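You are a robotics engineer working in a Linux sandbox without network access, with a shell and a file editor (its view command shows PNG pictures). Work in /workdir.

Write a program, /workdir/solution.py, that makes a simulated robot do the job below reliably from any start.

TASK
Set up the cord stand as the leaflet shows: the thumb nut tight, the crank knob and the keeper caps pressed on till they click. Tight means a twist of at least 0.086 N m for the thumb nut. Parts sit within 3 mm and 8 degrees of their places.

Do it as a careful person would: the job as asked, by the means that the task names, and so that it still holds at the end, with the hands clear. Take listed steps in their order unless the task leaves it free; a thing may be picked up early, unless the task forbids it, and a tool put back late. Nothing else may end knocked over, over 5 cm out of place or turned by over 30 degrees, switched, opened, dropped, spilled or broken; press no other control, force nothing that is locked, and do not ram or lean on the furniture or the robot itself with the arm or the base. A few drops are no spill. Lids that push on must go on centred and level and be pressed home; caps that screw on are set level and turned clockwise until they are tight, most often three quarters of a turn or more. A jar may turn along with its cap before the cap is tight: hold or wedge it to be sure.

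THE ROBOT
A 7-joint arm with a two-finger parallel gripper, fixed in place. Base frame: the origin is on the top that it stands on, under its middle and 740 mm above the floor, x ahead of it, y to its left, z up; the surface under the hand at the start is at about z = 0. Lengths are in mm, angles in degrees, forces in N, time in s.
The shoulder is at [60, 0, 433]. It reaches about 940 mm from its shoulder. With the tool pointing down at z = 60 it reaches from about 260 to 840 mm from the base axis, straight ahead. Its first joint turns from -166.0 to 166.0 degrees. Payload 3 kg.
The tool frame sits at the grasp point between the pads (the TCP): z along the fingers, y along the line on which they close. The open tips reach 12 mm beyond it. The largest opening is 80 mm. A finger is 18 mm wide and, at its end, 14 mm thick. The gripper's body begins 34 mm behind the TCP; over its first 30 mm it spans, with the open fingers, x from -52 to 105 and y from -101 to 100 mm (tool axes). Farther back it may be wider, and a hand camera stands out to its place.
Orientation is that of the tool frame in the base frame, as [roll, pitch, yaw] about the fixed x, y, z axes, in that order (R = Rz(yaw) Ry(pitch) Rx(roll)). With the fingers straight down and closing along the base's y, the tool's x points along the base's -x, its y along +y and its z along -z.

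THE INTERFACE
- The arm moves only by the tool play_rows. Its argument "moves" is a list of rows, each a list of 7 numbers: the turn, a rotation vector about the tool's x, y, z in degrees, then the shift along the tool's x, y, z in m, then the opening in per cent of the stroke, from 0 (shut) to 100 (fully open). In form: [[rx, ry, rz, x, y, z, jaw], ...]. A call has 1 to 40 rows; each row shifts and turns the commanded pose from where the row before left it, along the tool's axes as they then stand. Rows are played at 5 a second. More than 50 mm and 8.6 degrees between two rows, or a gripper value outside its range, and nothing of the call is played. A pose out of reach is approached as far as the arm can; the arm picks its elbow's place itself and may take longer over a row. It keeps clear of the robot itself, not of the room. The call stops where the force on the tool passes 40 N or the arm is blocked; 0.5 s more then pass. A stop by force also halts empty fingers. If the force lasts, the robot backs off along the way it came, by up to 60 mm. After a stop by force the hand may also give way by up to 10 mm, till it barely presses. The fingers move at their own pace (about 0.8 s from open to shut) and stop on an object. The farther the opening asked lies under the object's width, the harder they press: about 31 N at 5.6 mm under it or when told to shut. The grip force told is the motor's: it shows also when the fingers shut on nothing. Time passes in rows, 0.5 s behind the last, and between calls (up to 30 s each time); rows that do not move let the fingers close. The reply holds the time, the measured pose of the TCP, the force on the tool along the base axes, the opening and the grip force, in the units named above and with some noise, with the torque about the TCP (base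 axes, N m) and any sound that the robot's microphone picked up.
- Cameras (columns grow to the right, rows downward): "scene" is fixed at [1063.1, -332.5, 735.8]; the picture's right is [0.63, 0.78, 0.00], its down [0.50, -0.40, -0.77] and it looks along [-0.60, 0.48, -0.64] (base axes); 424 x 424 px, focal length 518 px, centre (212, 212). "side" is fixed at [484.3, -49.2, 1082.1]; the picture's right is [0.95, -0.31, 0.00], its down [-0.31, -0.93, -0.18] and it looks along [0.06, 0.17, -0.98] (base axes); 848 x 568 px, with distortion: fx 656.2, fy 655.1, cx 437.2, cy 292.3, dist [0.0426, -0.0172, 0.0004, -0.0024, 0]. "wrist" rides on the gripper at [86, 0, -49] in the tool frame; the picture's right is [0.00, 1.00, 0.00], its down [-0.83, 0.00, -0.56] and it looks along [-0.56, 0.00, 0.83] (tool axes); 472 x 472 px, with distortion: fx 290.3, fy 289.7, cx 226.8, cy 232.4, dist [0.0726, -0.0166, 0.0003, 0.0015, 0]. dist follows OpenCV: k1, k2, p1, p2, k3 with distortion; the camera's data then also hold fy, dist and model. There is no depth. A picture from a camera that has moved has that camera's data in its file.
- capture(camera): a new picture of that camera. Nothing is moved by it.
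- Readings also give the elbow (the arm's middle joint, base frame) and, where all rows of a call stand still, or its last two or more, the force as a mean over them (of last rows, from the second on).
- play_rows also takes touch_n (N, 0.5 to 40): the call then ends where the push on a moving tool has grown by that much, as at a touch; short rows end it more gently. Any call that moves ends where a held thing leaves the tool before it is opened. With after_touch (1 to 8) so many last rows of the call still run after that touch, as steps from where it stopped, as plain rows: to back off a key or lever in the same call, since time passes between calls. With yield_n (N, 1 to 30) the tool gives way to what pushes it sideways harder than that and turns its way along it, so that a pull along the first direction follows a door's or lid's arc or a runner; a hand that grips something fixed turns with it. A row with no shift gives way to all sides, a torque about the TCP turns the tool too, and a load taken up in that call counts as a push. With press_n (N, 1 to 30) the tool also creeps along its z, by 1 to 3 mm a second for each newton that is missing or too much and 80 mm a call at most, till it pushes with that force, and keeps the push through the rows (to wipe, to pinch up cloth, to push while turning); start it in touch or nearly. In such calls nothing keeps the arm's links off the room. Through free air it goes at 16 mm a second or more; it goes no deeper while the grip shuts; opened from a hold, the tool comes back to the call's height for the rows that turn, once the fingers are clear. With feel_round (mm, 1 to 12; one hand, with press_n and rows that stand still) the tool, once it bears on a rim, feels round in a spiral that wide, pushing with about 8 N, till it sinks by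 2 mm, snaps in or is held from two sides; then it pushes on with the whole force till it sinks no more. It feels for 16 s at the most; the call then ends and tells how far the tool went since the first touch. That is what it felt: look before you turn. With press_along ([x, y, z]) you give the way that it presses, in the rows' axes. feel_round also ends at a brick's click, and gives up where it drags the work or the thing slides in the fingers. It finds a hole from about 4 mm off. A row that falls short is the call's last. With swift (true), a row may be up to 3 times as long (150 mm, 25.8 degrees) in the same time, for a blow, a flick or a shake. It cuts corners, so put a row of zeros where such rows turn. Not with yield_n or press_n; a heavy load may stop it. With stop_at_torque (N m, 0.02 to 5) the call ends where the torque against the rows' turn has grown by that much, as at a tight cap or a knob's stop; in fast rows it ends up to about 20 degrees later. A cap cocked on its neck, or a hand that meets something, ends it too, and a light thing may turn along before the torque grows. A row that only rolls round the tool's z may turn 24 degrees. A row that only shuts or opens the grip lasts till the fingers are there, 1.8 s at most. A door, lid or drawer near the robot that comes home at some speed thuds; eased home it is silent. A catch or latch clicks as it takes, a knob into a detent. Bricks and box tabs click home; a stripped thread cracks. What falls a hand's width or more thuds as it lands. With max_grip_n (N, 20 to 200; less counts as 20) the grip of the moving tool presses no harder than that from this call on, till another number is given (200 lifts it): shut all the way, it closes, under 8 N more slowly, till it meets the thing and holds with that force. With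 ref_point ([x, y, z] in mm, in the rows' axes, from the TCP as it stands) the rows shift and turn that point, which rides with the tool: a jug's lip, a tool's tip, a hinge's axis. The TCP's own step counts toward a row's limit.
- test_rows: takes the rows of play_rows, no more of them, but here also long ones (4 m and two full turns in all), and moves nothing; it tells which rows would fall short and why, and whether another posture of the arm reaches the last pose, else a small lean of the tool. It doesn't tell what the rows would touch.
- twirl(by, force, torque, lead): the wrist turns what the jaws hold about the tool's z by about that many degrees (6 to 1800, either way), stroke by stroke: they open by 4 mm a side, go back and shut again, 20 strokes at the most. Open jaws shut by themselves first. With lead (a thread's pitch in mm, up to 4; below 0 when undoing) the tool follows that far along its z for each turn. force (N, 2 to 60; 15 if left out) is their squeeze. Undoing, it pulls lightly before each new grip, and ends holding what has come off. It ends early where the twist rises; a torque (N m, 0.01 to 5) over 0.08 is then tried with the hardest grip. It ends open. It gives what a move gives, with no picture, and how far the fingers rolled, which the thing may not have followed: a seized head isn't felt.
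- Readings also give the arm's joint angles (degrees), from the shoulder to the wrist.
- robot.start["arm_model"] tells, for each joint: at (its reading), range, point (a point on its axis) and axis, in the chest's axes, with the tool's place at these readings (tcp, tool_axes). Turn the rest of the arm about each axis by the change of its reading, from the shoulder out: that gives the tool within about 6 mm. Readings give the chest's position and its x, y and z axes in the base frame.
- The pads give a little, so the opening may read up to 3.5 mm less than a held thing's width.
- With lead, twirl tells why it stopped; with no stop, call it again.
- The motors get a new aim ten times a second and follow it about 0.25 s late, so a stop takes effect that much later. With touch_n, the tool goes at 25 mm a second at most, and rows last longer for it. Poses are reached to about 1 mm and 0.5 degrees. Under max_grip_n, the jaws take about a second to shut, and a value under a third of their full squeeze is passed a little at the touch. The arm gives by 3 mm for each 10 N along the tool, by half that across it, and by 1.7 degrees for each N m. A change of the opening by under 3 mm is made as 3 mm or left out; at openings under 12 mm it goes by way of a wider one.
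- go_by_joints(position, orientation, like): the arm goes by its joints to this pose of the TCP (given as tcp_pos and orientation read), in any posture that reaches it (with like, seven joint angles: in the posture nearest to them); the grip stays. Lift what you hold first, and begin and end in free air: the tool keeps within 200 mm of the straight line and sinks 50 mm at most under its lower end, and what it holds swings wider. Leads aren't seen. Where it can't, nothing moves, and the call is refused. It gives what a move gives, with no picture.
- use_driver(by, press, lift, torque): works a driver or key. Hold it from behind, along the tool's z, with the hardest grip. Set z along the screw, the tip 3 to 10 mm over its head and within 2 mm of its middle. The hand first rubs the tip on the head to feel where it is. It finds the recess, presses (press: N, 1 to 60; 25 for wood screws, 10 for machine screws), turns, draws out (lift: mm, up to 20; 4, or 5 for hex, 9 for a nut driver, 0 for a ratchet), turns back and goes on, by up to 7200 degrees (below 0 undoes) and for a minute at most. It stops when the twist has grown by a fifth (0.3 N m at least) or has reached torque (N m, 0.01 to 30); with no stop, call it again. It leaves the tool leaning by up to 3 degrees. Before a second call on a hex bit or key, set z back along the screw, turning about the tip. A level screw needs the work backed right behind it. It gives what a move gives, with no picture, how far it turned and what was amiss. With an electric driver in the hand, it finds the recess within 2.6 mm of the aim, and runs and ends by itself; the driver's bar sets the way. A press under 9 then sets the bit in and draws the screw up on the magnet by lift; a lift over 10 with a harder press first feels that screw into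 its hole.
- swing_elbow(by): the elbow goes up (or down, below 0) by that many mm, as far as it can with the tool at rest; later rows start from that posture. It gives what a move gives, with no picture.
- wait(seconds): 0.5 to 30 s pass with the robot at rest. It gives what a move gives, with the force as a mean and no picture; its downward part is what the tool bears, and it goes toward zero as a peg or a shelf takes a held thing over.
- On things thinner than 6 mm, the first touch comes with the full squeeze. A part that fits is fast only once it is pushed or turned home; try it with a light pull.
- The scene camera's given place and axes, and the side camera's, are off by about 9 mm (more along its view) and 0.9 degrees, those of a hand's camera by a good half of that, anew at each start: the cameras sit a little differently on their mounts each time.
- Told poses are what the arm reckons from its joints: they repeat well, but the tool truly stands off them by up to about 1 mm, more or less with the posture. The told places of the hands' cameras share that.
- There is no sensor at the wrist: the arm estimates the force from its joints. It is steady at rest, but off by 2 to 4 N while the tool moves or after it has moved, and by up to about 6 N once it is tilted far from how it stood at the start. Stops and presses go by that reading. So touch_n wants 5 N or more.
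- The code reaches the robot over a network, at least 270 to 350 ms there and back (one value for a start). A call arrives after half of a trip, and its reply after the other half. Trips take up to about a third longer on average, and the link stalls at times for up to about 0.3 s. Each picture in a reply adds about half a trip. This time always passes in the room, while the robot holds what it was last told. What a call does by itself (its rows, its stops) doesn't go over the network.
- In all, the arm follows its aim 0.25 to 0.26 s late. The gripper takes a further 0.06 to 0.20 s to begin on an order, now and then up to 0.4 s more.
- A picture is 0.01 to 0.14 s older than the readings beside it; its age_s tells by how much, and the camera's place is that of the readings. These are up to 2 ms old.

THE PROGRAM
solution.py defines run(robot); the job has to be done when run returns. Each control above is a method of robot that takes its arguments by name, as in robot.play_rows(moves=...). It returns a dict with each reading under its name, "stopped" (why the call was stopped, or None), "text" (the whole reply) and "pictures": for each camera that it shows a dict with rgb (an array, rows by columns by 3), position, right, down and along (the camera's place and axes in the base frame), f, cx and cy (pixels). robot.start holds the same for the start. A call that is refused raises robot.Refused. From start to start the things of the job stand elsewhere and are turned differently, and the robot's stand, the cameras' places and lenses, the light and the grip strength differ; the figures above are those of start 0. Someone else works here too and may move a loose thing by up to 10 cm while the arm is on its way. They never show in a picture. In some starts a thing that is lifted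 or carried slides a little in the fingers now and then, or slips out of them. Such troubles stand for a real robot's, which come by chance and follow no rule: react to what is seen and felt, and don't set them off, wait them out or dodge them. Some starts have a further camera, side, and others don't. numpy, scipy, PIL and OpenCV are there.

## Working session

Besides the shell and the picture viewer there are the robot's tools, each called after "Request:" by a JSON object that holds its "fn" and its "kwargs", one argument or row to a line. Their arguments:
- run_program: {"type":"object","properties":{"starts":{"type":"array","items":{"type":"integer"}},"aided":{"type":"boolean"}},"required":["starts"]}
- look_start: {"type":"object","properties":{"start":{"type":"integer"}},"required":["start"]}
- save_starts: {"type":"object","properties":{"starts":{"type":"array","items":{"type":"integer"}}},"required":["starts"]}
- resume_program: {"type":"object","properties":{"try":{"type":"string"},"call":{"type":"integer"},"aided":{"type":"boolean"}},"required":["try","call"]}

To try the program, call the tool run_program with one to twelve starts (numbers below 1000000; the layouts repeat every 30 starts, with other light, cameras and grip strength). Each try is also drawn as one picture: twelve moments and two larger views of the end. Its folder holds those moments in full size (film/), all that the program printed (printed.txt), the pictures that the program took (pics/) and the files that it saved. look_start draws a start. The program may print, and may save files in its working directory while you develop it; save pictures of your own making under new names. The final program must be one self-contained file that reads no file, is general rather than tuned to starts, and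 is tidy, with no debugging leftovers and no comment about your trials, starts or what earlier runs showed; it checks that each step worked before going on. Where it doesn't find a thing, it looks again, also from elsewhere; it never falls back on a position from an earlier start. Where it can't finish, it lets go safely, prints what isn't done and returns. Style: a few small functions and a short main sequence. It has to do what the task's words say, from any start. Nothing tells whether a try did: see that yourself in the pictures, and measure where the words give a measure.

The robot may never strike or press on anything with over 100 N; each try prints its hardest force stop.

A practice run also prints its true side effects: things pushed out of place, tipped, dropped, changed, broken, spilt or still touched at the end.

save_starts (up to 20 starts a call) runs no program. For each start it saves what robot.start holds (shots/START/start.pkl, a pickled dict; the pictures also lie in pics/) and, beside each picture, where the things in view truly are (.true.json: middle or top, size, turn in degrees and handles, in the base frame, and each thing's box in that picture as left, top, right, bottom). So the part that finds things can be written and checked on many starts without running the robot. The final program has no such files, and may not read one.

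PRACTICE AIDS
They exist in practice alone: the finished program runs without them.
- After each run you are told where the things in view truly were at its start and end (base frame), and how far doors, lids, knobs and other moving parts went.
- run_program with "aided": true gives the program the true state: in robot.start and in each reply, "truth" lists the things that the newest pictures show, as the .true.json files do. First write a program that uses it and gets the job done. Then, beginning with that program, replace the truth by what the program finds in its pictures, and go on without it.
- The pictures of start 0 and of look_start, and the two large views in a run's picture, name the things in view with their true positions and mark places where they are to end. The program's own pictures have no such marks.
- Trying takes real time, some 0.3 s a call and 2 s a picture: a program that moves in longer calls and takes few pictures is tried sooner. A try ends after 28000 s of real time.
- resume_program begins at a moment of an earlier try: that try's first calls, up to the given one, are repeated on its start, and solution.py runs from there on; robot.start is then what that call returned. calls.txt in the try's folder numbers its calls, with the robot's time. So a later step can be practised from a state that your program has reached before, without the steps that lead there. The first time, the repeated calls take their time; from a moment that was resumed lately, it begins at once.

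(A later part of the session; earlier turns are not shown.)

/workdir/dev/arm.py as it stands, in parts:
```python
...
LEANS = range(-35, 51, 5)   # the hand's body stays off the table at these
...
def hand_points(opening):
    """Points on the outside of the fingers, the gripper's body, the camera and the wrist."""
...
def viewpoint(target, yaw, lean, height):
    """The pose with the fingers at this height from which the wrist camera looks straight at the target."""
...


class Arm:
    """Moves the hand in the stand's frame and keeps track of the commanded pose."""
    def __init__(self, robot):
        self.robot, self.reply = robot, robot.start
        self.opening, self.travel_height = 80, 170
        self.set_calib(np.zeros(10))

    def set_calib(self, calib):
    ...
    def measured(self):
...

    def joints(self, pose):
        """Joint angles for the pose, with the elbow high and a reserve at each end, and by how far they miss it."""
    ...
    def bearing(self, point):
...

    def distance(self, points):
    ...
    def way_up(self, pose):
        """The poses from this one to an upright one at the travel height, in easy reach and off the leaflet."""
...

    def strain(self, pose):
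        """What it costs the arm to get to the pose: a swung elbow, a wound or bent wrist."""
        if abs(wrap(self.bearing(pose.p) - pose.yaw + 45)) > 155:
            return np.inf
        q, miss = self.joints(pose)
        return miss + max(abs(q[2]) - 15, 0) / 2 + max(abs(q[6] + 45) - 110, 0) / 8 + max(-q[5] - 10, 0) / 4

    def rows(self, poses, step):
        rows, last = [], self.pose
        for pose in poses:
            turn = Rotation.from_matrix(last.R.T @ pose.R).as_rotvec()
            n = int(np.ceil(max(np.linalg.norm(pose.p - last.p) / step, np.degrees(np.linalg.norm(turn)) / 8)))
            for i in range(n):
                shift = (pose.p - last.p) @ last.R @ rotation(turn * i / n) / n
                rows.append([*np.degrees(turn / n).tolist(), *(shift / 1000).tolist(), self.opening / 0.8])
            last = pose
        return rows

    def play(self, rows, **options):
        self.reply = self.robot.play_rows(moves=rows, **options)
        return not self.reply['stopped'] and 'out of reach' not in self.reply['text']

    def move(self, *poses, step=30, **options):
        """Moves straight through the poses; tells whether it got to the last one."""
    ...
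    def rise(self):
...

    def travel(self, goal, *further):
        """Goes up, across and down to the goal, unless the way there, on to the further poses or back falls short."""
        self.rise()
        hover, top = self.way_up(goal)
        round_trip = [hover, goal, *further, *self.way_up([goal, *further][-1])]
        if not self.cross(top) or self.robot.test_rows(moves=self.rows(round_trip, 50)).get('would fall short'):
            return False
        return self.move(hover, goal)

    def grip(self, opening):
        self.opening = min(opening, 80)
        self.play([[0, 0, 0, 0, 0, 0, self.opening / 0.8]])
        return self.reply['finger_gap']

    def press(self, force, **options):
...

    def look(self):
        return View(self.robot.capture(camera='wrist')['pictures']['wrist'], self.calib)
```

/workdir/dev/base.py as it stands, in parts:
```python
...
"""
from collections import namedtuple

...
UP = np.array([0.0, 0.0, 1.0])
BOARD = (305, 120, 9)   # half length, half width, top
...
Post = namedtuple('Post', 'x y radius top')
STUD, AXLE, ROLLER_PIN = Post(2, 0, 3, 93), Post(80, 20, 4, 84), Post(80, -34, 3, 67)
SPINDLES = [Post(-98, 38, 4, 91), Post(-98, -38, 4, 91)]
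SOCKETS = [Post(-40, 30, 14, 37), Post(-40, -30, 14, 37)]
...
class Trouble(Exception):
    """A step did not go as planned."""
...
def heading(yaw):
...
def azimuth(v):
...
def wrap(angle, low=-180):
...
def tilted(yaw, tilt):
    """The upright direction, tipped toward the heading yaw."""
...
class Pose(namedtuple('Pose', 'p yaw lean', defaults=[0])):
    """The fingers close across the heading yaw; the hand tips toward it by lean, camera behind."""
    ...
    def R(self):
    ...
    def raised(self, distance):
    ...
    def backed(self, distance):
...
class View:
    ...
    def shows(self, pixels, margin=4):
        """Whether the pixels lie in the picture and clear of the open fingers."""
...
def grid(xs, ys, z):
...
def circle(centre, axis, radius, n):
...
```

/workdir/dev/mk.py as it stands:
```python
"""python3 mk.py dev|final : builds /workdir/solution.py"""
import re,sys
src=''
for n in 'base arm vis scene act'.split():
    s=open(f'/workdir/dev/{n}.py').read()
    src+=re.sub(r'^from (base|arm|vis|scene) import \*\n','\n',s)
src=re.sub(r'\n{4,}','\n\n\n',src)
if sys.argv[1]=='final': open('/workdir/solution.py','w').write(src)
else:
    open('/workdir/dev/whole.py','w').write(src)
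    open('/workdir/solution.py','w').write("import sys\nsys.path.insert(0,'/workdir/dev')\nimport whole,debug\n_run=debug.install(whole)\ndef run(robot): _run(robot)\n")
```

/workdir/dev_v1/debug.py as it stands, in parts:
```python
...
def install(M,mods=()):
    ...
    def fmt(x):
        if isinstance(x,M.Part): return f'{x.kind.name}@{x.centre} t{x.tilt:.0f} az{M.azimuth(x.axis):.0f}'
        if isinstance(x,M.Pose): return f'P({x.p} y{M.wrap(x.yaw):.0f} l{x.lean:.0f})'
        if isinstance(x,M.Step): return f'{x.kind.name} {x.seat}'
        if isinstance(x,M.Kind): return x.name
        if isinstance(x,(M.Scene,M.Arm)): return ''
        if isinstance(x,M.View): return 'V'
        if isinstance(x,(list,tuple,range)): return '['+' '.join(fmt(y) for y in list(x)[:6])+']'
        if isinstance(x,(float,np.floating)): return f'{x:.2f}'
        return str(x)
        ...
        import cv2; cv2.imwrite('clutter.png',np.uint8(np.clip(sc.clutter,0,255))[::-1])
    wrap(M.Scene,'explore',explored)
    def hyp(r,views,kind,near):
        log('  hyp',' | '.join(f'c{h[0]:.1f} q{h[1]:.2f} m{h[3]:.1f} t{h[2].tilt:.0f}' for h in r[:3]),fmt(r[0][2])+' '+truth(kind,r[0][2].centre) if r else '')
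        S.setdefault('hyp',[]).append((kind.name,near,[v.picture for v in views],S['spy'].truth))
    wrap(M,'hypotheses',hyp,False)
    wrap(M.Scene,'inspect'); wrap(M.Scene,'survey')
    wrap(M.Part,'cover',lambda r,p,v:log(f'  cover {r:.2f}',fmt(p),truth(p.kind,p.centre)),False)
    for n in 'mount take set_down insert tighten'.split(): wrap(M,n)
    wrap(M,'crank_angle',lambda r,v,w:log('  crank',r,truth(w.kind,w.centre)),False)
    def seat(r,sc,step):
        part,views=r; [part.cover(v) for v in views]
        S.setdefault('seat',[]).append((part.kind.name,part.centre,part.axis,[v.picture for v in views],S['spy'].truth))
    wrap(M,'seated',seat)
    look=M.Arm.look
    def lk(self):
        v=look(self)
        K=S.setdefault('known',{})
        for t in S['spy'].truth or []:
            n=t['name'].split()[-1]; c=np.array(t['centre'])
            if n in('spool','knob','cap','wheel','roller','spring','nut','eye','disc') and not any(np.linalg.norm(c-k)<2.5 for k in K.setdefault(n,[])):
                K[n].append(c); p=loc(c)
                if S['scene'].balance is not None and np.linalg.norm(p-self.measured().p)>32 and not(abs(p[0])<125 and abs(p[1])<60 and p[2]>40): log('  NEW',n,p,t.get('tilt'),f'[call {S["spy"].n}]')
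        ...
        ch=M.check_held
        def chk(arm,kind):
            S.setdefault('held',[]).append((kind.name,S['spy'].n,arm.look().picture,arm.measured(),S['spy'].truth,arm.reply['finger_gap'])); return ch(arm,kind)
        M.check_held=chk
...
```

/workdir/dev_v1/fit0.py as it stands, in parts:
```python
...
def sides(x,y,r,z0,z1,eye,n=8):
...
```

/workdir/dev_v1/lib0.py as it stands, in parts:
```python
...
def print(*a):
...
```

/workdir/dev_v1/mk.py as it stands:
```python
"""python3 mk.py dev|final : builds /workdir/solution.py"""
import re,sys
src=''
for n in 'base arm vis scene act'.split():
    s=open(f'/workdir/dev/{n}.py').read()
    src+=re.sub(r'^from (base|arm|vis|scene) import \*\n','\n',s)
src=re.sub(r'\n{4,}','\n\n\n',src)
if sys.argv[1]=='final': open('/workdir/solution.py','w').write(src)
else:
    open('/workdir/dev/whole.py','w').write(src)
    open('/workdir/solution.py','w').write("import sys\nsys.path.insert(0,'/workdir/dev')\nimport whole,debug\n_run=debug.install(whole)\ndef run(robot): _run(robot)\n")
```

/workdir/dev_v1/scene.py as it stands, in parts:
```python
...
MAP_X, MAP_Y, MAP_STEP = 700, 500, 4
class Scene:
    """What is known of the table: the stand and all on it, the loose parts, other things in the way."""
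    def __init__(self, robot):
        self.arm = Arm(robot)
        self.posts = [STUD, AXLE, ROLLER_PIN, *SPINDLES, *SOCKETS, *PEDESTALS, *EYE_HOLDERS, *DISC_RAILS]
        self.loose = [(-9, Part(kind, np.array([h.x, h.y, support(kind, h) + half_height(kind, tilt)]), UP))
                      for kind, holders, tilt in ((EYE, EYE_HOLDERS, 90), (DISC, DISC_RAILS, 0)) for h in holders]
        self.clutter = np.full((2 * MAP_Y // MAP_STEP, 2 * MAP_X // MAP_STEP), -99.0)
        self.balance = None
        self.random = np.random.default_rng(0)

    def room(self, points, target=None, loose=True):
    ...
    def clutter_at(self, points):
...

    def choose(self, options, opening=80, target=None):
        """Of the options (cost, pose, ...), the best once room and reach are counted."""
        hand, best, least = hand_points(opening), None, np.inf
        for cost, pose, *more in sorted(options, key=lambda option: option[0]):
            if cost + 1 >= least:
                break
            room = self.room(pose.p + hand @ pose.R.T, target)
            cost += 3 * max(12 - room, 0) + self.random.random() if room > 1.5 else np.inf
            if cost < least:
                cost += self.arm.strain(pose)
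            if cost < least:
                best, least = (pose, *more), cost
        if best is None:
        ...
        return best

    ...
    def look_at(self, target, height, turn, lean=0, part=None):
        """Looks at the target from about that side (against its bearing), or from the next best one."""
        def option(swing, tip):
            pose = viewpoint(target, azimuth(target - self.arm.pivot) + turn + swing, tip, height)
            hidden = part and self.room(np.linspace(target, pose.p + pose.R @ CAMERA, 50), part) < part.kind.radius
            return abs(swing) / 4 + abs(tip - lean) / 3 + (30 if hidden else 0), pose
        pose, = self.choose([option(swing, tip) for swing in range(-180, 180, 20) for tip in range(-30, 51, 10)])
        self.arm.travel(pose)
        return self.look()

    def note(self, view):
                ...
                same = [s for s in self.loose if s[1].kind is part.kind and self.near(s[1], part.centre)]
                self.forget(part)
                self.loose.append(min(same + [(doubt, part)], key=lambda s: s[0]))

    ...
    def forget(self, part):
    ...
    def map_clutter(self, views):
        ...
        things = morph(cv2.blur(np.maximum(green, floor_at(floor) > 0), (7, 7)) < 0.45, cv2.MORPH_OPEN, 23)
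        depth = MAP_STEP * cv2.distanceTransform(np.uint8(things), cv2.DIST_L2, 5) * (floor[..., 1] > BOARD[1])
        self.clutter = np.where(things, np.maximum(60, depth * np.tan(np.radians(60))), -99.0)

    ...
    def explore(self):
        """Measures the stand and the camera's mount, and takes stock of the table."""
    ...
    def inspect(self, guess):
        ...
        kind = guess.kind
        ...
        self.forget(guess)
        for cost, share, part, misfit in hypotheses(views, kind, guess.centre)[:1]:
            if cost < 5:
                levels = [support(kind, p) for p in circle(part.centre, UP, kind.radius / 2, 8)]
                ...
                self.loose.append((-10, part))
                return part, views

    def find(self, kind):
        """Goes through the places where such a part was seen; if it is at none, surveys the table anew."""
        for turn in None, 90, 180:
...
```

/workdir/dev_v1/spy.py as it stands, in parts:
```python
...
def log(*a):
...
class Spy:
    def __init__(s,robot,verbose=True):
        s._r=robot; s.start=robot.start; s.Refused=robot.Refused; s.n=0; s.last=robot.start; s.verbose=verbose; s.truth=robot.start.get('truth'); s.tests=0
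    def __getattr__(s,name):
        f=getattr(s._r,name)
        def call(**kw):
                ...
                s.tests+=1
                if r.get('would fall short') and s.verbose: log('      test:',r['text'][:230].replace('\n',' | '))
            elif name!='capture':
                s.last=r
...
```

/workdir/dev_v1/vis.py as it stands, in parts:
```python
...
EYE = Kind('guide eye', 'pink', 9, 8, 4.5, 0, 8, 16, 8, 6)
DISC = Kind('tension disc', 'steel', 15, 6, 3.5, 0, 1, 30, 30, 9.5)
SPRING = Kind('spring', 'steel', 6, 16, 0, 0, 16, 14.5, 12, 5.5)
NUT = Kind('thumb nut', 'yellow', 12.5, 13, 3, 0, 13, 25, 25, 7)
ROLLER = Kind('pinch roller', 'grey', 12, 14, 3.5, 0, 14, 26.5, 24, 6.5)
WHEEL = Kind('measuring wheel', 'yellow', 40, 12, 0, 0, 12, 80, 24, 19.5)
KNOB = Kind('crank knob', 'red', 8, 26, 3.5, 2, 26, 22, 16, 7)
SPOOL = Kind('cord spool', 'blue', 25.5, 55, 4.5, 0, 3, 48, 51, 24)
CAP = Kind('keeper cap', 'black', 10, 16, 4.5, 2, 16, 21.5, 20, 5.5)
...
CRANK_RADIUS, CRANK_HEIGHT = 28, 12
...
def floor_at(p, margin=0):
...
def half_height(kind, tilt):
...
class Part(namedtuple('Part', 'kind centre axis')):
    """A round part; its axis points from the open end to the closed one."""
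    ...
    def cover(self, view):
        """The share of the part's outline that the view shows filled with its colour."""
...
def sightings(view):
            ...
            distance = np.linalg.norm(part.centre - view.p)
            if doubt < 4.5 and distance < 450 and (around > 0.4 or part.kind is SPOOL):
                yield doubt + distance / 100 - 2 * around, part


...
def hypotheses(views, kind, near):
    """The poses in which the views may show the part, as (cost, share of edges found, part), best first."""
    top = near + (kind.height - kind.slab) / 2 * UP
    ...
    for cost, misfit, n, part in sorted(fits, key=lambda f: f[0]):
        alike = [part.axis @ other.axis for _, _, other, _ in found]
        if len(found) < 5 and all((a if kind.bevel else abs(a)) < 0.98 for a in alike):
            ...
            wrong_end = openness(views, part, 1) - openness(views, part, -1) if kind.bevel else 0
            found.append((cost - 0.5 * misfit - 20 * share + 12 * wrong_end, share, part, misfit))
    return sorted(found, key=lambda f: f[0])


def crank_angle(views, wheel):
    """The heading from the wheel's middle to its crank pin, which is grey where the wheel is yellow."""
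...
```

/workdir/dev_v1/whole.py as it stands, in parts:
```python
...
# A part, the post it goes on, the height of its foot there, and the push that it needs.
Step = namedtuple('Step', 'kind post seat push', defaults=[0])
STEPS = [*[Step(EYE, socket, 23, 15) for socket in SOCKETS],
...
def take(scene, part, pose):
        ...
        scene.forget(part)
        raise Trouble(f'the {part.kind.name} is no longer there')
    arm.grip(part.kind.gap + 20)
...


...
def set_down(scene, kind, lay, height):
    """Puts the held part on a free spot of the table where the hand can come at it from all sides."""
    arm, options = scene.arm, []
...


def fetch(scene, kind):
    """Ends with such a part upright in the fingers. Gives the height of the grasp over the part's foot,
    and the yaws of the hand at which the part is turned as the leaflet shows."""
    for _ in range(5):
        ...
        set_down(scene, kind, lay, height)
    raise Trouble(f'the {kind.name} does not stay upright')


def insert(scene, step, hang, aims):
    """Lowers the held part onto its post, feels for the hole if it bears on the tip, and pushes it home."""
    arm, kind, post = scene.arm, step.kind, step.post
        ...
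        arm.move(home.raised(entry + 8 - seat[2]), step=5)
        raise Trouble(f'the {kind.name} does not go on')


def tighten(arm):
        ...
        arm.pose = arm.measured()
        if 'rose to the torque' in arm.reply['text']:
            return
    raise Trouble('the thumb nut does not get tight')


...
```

```bash
cd /workdir/dev; python3 - <<'E'
s=open('base.py').read()
s=s.replace("from collections import namedtuple","import heapq\nfrom collections import namedtuple")
open('base.py','w').write(s)

s=open('vis.py').read()
s=s.replace('''            if doubt < 4.5 and distance < 450 and (around > 0.4 or part.kind is SPOOL):
                yield doubt + distance / 100 - 2 * around, part''','''            on_lettering = (abs(part.centre[:2] - [10, -62]) < [50, 12]).all()
            if doubt < 4.5 and distance < 450 and (around > 0.4 or part.kind is SPOOL):
                yield doubt + distance / 100 - 2 * around + 10 * on_lettering, part''')
s=s.replace('"""The poses in which the views may show the part, as (cost, share of edges found, part), best first."""','"""The poses in which the views may show the part, as (cost, misfit of its outline, part), best first."""')
s=s.replace("alike = [part.axis @ other.axis for _, _, other, _ in found]","alike = [part.axis @ other.axis for _, _, other in found]")
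s=s.replace("12 * wrong_end, share, part, misfit))","12 * wrong_end, misfit, part))")
open('vis.py','w').write(s)

s=open('arm.py').read()
a=s.index('    def strain(self'); b=s.index('    def rows(self')
s=s[:a]+'''    def strain(self, pose):
        """What it costs the arm to get to the pose: a hand near its own base, a swung elbow, a wound or bent wrist."""
        near = self.distance(pose.p + hand_points(40) @ pose.R.T).min()
        if near < 85 or abs(wrap(self.bearing(pose.p) - pose.yaw + 45)) > 155:
            return np.inf
        q, miss = self.joints(pose)
        excess = np.maximum([150 - near, abs(q[2]) - 15, abs(q[6] + 45) - 110, -q[5]], 0)
        return 4 * miss + excess @ [0.5, 0.5, 0.125, 0.5] if miss < 25 else np.inf

'''+s[b:]
s=s.replace('''    def travel(self, goal, *further):
        """Goes up, across and down to the goal, unless the way there, on to the further poses or back falls short."""
        self.rise()
        hover, top = self.way_up(goal)
        round_trip = [hover, goal, *further, *self.way_up([goal, *further][-1])]
''','''    def travel(self, goal, last):
        """Goes up, across and down to the goal, unless the way there, on to the last pose or back would fall short."""
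        self.rise()
        hover, top = self.way_up(goal)
        round_trip = [hover, goal, last, *self.way_up(last)]
''')
s=s.replace('''        self.opening, self.travel_height = 80, 170
''','''        self.opening, self.travel_height = 80, 170
        self.sounds = ''
''')
s=s.replace('''        return not self.reply['stopped'] and''','''        self.sounds += self.reply.get('heard', '')
        return not self.reply['stopped'] and''')
open('arm.py','w').write(s)

s=open('scene.py').read()
a=s.index('    def choose(self'); b=s.index('    def look(self')
s=s[:a]+'''    def crowding(self, poses, opening, target):
        """What it costs that the hand comes near other things at these poses and on its way down to them."""
        hover, top = self.arm.way_up(poses[0])
        way = [Pose(hover.p + t * (top.p - hover.p), top.yaw, (1 - t) * hover.lean) for t in (0, 0.2, 0.5, 1)]
        hand = hand_points(opening)
        room = self.room(np.vstack([pose.p + hand @ pose.R.T for pose in poses + way]), target)
        return 3 * max(12 - room, 0) if room > 1.5 else np.inf

    def go(self, options, opening=80, target=None, short=lambda pose: pose):
        """Takes the hand short of the best option (cost, pose, ...) that it has room for and that the arm reaches."""
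        options, tries = list(options), 0
        queue = sorted((option[0], 0, i) for i, option in enumerate(options))
        while queue and queue[0][0] < np.inf and tries < 30:
            cost, stage, i = heapq.heappop(queue)
            pose = options[i][1]
            if stage == 0:
                heapq.heappush(queue, (cost + self.crowding([short(pose), pose], opening, target), 1, i))
            elif stage == 1:
                heapq.heappush(queue, (cost + self.arm.strain(pose), 2, i))
            elif self.arm.travel(short(pose), pose):
                return options[i]
            else:
                tries += 1
        raise Trouble('the hand has no room or does not reach there')

'''+s[b:]
s=s.replace('''            pose = viewpoint(target, azimuth(target - self.arm.pivot) + turn + swing, tip, height)''','''            pose = viewpoint(target, self.arm.bearing(target) + turn + swing, tip, height)''')
s=s.replace('''        pose, = self.choose([option(swing, tip) for swing in range(-180, 180, 20) for tip in range(-30, 51, 10)])
        self.arm.travel(pose)
''','''        self.go(option(swing, tip) for swing in range(-180, 180, 20) for tip in range(-10, 51, 10))
''')
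s=s.replace("        self.random = np.random.default_rng(0)\n","        self.held = None   # the part in the fingers, as it was taken\n        self.tried, self.refuted = [], []   # grasps that were tried; parts that were not where they seemed to be\n")
s=s.replace('''                self.forget(part)
                self.loose.append(min(same + [(doubt, part)], key=lambda s: s[0]))''','''                doubt += 5 * sum(other.kind is part.kind and self.near(other, part.centre) for other in self.refuted)
                self.forget(part)
                self.loose.append(min(same + [(doubt, part)], key=lambda s: s[0]))''')
s=s.replace('''        depth = MAP_STEP * cv2.distanceTransform(np.uint8(things), cv2.DIST_L2, 5) * (floor[..., 1] > BOARD[1])
        self.clutter = np.where(things, np.maximum(60, depth * np.tan(np.radians(60))), -99.0)''','''        depth = MAP_STEP * np.cumsum(np.maximum.accumulate(things & (floor[..., 1] > BOARD[1])), axis=0)
        self.clutter = np.where(things | (depth > 0), np.clip(depth * np.tan(np.radians(55)), 60, 270), -99.0)''')
s=s.replace('''        for cost, share, part, misfit in hypotheses(views, kind, guess.centre)[:1]:
            if cost < 5:''','''        for cost, misfit, part in hypotheses(views, kind, guess.centre)[:1]:
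            if cost < 5 and misfit < 17:''')
s=s.replace('''                return part, views

''','''                return part, views
        self.refuted.append(guess)

''')
open('scene.py','w').write(s)
E
cat > act.py <<'E'
from scene import *

# ---------------------------------------------------------------- handling

# A part, the post it goes on, the height of its foot there, and the push that it needs.
Step = namedtuple('Step', 'kind post seat push', defaults=[0])
STEPS = [*[Step(EYE, socket, 23, 15) for socket in SOCKETS],
         Step(DISC, STUD, 49), Step(DISC, STUD, 55), Step(SPRING, STUD, 61), Step(NUT, STUD, 83),
         Step(ROLLER, ROLLER_PIN, 49), Step(WHEEL, AXLE, 49), Step(KNOB, None, 61, 22),
         *[Step(SPOOL, spindle, 23) for spindle in SPINDLES],
         *[Step(CAP, spindle, 80, 22) for spindle in SPINDLES], Step(CAP, AXLE, 73, 22)]
NUT_RUN, NUT_TORQUE = 6, 0.16

# A way to take a part. width: between the fingers; lay, height: the hand's lean and height for setting
# the part down; ready: it is held upright, so that it can be mounted without being set down first.
Grasp = namedtuple('Grasp', 'cost pose kind width lay height ready')


def foot(kind):
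    return 38 if kind is EYE else kind.height / 2


def tip_height(lean):
    return 13 * np.cos(np.radians(lean)) + 9 * abs(np.sin(np.radians(lean)))


def clear_of_floor(pose, width):
    """The pose, raised so far that the open hand stays off table, board and plate."""
    points = pose.p + hand_points(width + 10) @ pose.R.T
    return pose.raised(max((floor_at(points, 2) + 1 - points[:, 2]).max(), 0))


def side_grasps(part, yaws):
    """Grasps across the part's axis. What is not upright is turned on the way to the work spot."""
    kind = part.kind
    steady = np.degrees(np.arctan2(kind.radius, kind.height / 2)) / 2
    for yaw, cost in yaws:
        tilt = np.degrees(np.arctan2(part.axis @ heading(yaw), part.axis[2]))
        for lean in LEANS:
            for goal, price in (0, 0), (90, 50), (-90, 50), (180, 100 if kind.bevel else 0):
                lay = np.clip(lean + wrap(goal - tilt), LEANS[0], LEANS[-1])
                off = abs(wrap(tilt + lay - lean - goal))
                if off > steady:
                    continue
                new_up, rest = tilted(yaw, lean - lay), half_height(kind, tilt + lay - lean)
                spot = part.centre + kind.grip * part.axis * np.sign(part.axis @ tilted(yaw, lean) + 1e-6)
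                shortfall = tip_height(lay) - rest - (spot - part.centre) @ new_up
                pose = clear_of_floor(Pose(spot + new_up * max(shortfall, 0), yaw, lean), kind.gap)
                stretch = np.linalg.norm(pose.p - spot)
                ready = lean == 0 and price == 0 and abs(wrap(tilt - goal)) < 1
                if stretch < 11.5:
                    total = cost + price + stretch + 10 * off / steady + (abs(lean) + abs(lay)) / 10 + (0 if ready else 30)
                    yield Grasp(total, pose, kind, kind.gap, lay, rest + (pose.p - part.centre) @ new_up, ready)


def end_grasps(part):
    """Grasps at the two ends of a lying part, to bring it to the work spot as it lies."""
    for yaw in azimuth(part.axis) + 90, azimuth(part.axis) - 90:
        for lean in LEANS:
            pose = clear_of_floor(Pose(part.centre, yaw, lean), part.kind.height)
            stretch = pose.p[2] - part.centre[2]
            if stretch < 11.5:
                yield Grasp(90 + stretch + abs(lean) / 5, pose, part.kind, part.kind.height, lean, part.kind.radius + stretch, False)


def grasps(scene, part, crank):
    """All ways to take the part. A guide eye is taken by its faces, the wheel so that its crank ends at +x."""
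    yaws = [(yaw, 0) for yaw in range(0, 360, 15)]
    if part.kind is EYE:
        return side_grasps(part._replace(axis=UP), [(azimuth(part.axis) + side, 0) for side in (90, -90)])
    if abs(part.tilt - 90) < 5:
        yaws = [(azimuth(part.axis) + side + skew, 2 * abs(skew)) for side in (0, 180) for skew in range(-30, 31, 15)]
        return [*side_grasps(part, yaws), *end_grasps(part)]
    if 1 < part.tilt < 179:
        yaws = [(azimuth(part.axis) + side, 0) for side in (0, 180)]
    elif part.kind is WHEEL:
        yaws = [(crank + aim, scene.arm.strain(Pose(np.array([*AXLE[:2], 100]), aim)) + abs(wrap(2 * aim)) / 10)
                for aim in (-45, -20, 0, 20, 45, 135, 160, 180, 200, 225)]
    return side_grasps(part, yaws)


def take(scene, part, ways):
    """Checks from just above that the part is still there, then grips it and lifts it."""
    def repeats(pose):
        return sum(np.linalg.norm(pose.p - p) < 20 and abs(wrap(pose.yaw - yaw)) < 20 for p, yaw, _ in scene.tried)
    arm, ways = scene.arm, [way._replace(cost=way.cost + 30 * repeats(way.pose)) for way in ways]
    opening = max((way.width for way in ways), default=0) + 18
    grasp = scene.go(ways, opening, part, short=lambda pose: pose.backed(45))
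    if part.cover(scene.look()) < 0.3:
        scene.forget(part)
        raise Trouble(f'the {part.kind.name} is no longer there')
    scene.tried.append(grasp.pose)
    arm.grip(opening)
    if not (arm.move(grasp.pose.backed(15), step=5, touch_n=12) and arm.move(grasp.pose, step=2.5, touch_n=12)):
        raise Trouble(f'the fingers did not get down to the {part.kind.name}')
    arm.grip(0)
    scene.held, arm.travel_height = grasp, 170 + foot(part.kind)
    check_held(scene)
    scene.forget(part)
    arm.move(arm.way_up(grasp.pose)[0], step=8)
    check_held(scene)
    return grasp


def check_held(scene):
    if abs(scene.arm.reply['finger_gap'] + 1 - scene.held.width) > 2.5:
        raise Trouble(f'the {scene.held.kind.name} is not in the fingers')


def let_go(scene):
    arm = scene.arm
    arm.grip(max(scene.held.width, arm.reply['finger_gap']) + 12)
    scene.held, arm.travel_height = None, 170
    arm.move(arm.way_up(arm.pose)[0], step=15)
    arm.grip(80)


def set_down(scene):
    """Puts the held part on a free spot of the table where the hand can come at it from all sides."""
    arm, held = scene.arm, scene.held
    for _ in range(3):
        options = []
        for spot in grid(range(-360, 361, 30), range(-280, -190, 20), 0).reshape(-1, 3):
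            cramped = (scene.clutter_at(circle(spot, UP, 140, 24)) > 0).any()
            cost = 30 * cramped + (99 - scene.room(spot[None])) / 2 + abs(arm.distance(spot) - 480) / 20
            options += [(cost + abs(turn - 90) / 20, Pose(spot + held.height * UP, arm.bearing(spot) + turn, held.lay))
                        for turn in (-90, 60, 90, 120)]
        _, pose = scene.go(options, held.width + 12, short=lambda pose: pose.backed(110))
        scene.look()
        if scene.room(pose.p[None] * [1, 1, 0]) > held.kind.radius + 25:
            break
    arm.move(pose.raised(12), step=15)
    check_held(scene)
    arm.move(pose, step=1.2, touch_n=6)
    let_go(scene)
    scene.loose.append((-11, Part(held.kind, pose.p * [1, 1, 0] + held.kind.height / 2 * UP, UP)))


def fetch(scene, kind):
    """Ends with such a part upright in the fingers. Gives the height of the grasp over the part's foot,
    and the yaws of the hand at which the part is turned as the leaflet shows."""
    for _ in range(5):
        part, views = scene.find(kind)
        crank = crank_angle(views, part) if kind is WHEEL else 0
        grasp = take(scene, part, grasps(scene, part, crank))
        if grasp.ready:
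            aims = {EYE: (90, -90), WHEEL: [grasp.pose.yaw - crank]}.get(kind, range(0, 360, 15))
            return grasp.pose.p[2] - part.centre[2] + foot(kind), aims
        set_down(scene)
    raise Trouble(f'the {kind.name} does not stay upright')


def insert(scene, step, hang, aims):
    """Lowers the held part onto its post, feels for the hole if it bears on the tip, and pushes it home."""
    arm, kind, post = scene.arm, step.kind, step.post
    seat, length = np.array([post.x, post.y, step.seat + hang]), post.top - step.seat
    options = [(abs(wrap(aim - arm.bearing(seat) - 45)) / 20, Pose(seat, aim)) for aim in aims]
    _, home = scene.go(options, kind.gap + 12, Part(kind, seat, UP), short=lambda pose: pose.raised(length + 8))
    check_held(scene)
    arm.sounds = ''
    if arm.move(home.raised(length - 5), step=1.3, touch_n=8):
        arm.move(home, step=2, touch_n=8)
    if arm.measured().p[2] > seat[2] + length - 4:
        arm.press(10, feel_round=5)
    if step.push:
        arm.press(step.push)
    if kind.bevel and 'snap' not in arm.sounds:
        arm.press(30)
    check_held(scene)
    if 'snap' not in arm.sounds if kind.bevel else arm.measured().p[2] > seat[2] + 3:
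        arm.move(home.raised(length + 8), step=5)
        raise Trouble(f'the {kind.name} does not go on')


def tighten(arm):
    """Runs the nut down the stud until the twist has risen to the torque."""
    start = arm.measured().p[2]
    for _ in range(8):
        arm.reply = arm.robot.twirl(by=720, force=15, torque=NUT_TORQUE, lead=1.0)
        arm.pose = arm.measured()
        if 'rose to the torque' in arm.reply['text'] and start - arm.pose.p[2] > NUT_RUN / 2:
            return
    raise Trouble('the thumb nut does not get tight')


def check_seated(scene, step):
    kind, post = step.kind, step.post
    centre = np.array([post.x, post.y, step.seat + foot(kind) - NUT_RUN * (kind is NUT)])
    part = Part(kind, centre, heading(0) if kind is EYE else UP)
    views = [scene.look_at(centre, 150, turn, part=part) for turn in (-15, 105)]
    if max(part.cover(view) for view in views) < 0.3:
        raise Trouble(f'the {kind.name} is not in its place')
    scene.posts.append(Post(post.x, post.y, kind.radius, centre[2] + half_height(kind, part.tilt)))


def crank_pin(scene):
    wheel = Part(WHEEL, np.array([AXLE.x, AXLE.y, 55.0]), UP)
    views = [scene.look_at(wheel.centre, 150, turn, part=wheel) for turn in (-75, 45, 165)]
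    return Post(*(wheel.centre + CRANK_RADIUS * heading(crank_angle(views, wheel)))[:2], 2.5, 61 + CRANK_HEIGHT)


def mount(scene, step):
    if step.kind is KNOB:
        step = step._replace(post=crank_pin(scene))
    insert(scene, step, *fetch(scene, step.kind))
    if step.kind is NUT:
        tighten(scene.arm)
    let_go(scene)
    check_seated(scene, step)


def empty_hand(scene):
    """Sets down what the fingers still hold, and opens them in the air."""
    arm = scene.arm
    if scene.held and arm.grip(0) > 3:
        scene.held = scene.held._replace(width=arm.reply['finger_gap'] + 1)
        set_down(scene)
    scene.held, arm.travel_height = None, 170
    arm.move(arm.way_up(arm.pose)[0], step=15)
    arm.grip(80)


def persist(scene, step):
    """Does the step, and begins it anew after a mishap."""
    for _ in range(6):
        try:
            empty_hand(scene)
            return mount(scene, step)
        except Trouble as trouble:
            print(f'Trying again: {trouble}.')
    empty_hand(scene)
    raise Trouble(f'the {step.kind.name} could not be mounted')


def run(robot):
    scene, steps = Scene(robot), list(STEPS)
    try:
        scene.explore()
        while steps:
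            persist(scene, steps[0])
            steps.pop(0)
        scene.arm.rise()
        print('The cord stand is set up.')
    except Trouble as trouble:
        print(f'Stopped: {trouble}. Not done:', ', '.join(step.kind.name for step in steps))
E
python3 - <<'E'
s=open('/workdir/dev/debug.py').read()
s=s.replace("f'c{h[0]:.1f} q{h[1]:.2f} m{h[3]:.1f} t{h[2].tilt:.0f}'","f'c{h[0]:.1f} m{h[1]:.1f} t{h[2].tilt:.0f}'")
s=s.replace("        if isinstance(x,M.Step)","        if isinstance(x,M.Grasp): return f'G(c{x.cost:.0f} {fmt(x.pose)} w{x.width} lay{x.lay:.0f} h{x.height:.0f} {x.ready})'\n        if isinstance(x,M.Step)")
s=s.replace("    for n in 'mount take set_down insert tighten'.split(): wrap(M,n)","""    for n in 'mount set_down insert tighten check_seated'.split(): wrap(M,n)
    wrap(M,'take',None,False)
    wrap(M.Scene,'go',lambda r,*a,**k: isinstance(r,M.Grasp) and log('> take',fmt(r),f'd{S["scene"].arm.distance(r.pose.p):.0f} rel{M.wrap(r.pose.yaw-S["scene"].arm.bearing(r.pose.p),-135):.0f} [call {S["spy"].n}]'),False)
    wrap(M.Arm,'travel',lambda r,arm,goal,last: r or log('  travel refused',fmt(last),f'd{arm.distance(last.p):.0f} rel{M.wrap(last.yaw-arm.bearing(last.p),-135):.0f}'),False)""")
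a=s.index("    def seat("); b=s.index("    look=M.Arm.look")
s=s[:a]+s[b:]
s=s.replace("""        def chk(arm,kind):
            S.setdefault('held',[]).append((kind.name,S['spy'].n,arm.look().picture,arm.measured(),S['spy'].truth,arm.reply['finger_gap'])); return ch(arm,kind)""","""        def chk(scene):
            arm=scene.arm
            S.setdefault('held',[]).append((scene.held.kind.name,S['spy'].n,arm.look().picture,arm.measured(),S['spy'].truth,arm.reply['finger_gap'])); return ch(scene)""")
open('/workdir/dev/debug.py','w').write(s)
s=open('/workdir/dev/spy.py').read()
s=s.replace("if r.get('would fall short') and s.verbose: log('      test:',r['text'][:230].replace('\\n',' | '))","if r.get('would fall short') and s.verbose: log('      test:',r['text'][:130].replace('\\n',' | '))")
s=s.replace("                s.last=r\n","                s.last=r\n                if 'heard' in r['text'] and not s.__dict__.get('hk'): s.hk=1; log('KEYS',{k:v for k,v in r.items() if 'hear' in k})\n")
open('/workdir/dev/spy.py','w').write(s)
E
python3 mk.py dev; python3 -c "import whole"; grep -h -o "heard[^]]*" ../runs/01[34]*/log.txt | sort | uniq -c; grep -h twirl ../runs/013*/log.txt | cut -c1-420
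```

```text
     13 heard: snap'
      1 heard: snap', 'stopped in row 3: TOUCH'
      3 heard: snap', 'stops so far: 1, the hardest at 40 N'
      1 heard: thud', 'stopped: the held thing left the tool; the commanded pose is now the measured one'
   #257 twirl 0 {'by': 720, 'force': 15, 'torque': 0.16, 'lead': 1.0} t=514 [493.2, -285.1, 94.4] F [-0.3, -0.4, -0.9] gap 37.6 J [2, 41, -30, 126, 50, 26, 97] ['fingers rolled: 720.0', 'strokes: 5']
   #258 twirl 0 {'by': 720, 'force': 15, 'torque': 0.16, 'lead': 1.0} t=565 [492.9, -285.2, 91.6] F [0.4, -0.5, -2.7] gap 37.7 J [2, 41, -30, 126, 51, 25, 97] ['fingers rolled: 720.0', 'strokes: 5']
   #259 twirl 0 {'by': 720, 'force': 15, 'torque': 0.16, 'lead': 1.0} t=615 [493.2, -284.9, 89.2] F [-0.6, -1.3, -2.2] gap 37.7 J [2, 41, -29, 126, 51, 25, 97] ['fingers rolled: 720.0', 'strokes: 5']
   #260 twirl 0 {'by': 720, 'force': 15, 'torque': 0.16, 'lead': 1.0} t=637 [493.2, -285.1, 89.3] F [-0.8, -1.1, -1.8] gap 37.7 J [-30, 35, -3, 130, 7, 15, -31] ['fingers rolled: 12.0', 'strokes: 2', 'stopped: the twist at the wrist rose to the torque asked for']
```

```bash
cd /workdir/dev; sed -i "s/self.reply.get('heard', '')/str(self.reply.get('heard', ''))/" arm.py; python3 mk.py dev; cat > sm.sh <<'E'
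#!/bin/bash
# short summary of the logs of a run
for d in /workdir/runs/$1_start*; do echo "== $(basename $d) refused $(grep -c 'travel refused' $d/log.txt) takes $(grep -c '> take' $d/log.txt) $(grep '^cpu' $d/log.txt | cut -c1-8)"; grep -E "^! (mount|explore)|Error|thud|left the tool|stops so far: .*[0-9] N'\]|crack" $d/log.txt | grep -v "stops so far" | cut -c1-${2:-170} | uniq -c | head -${3:-8}; done
E
chmod +x sm.sh
```

```text
(no output)
```

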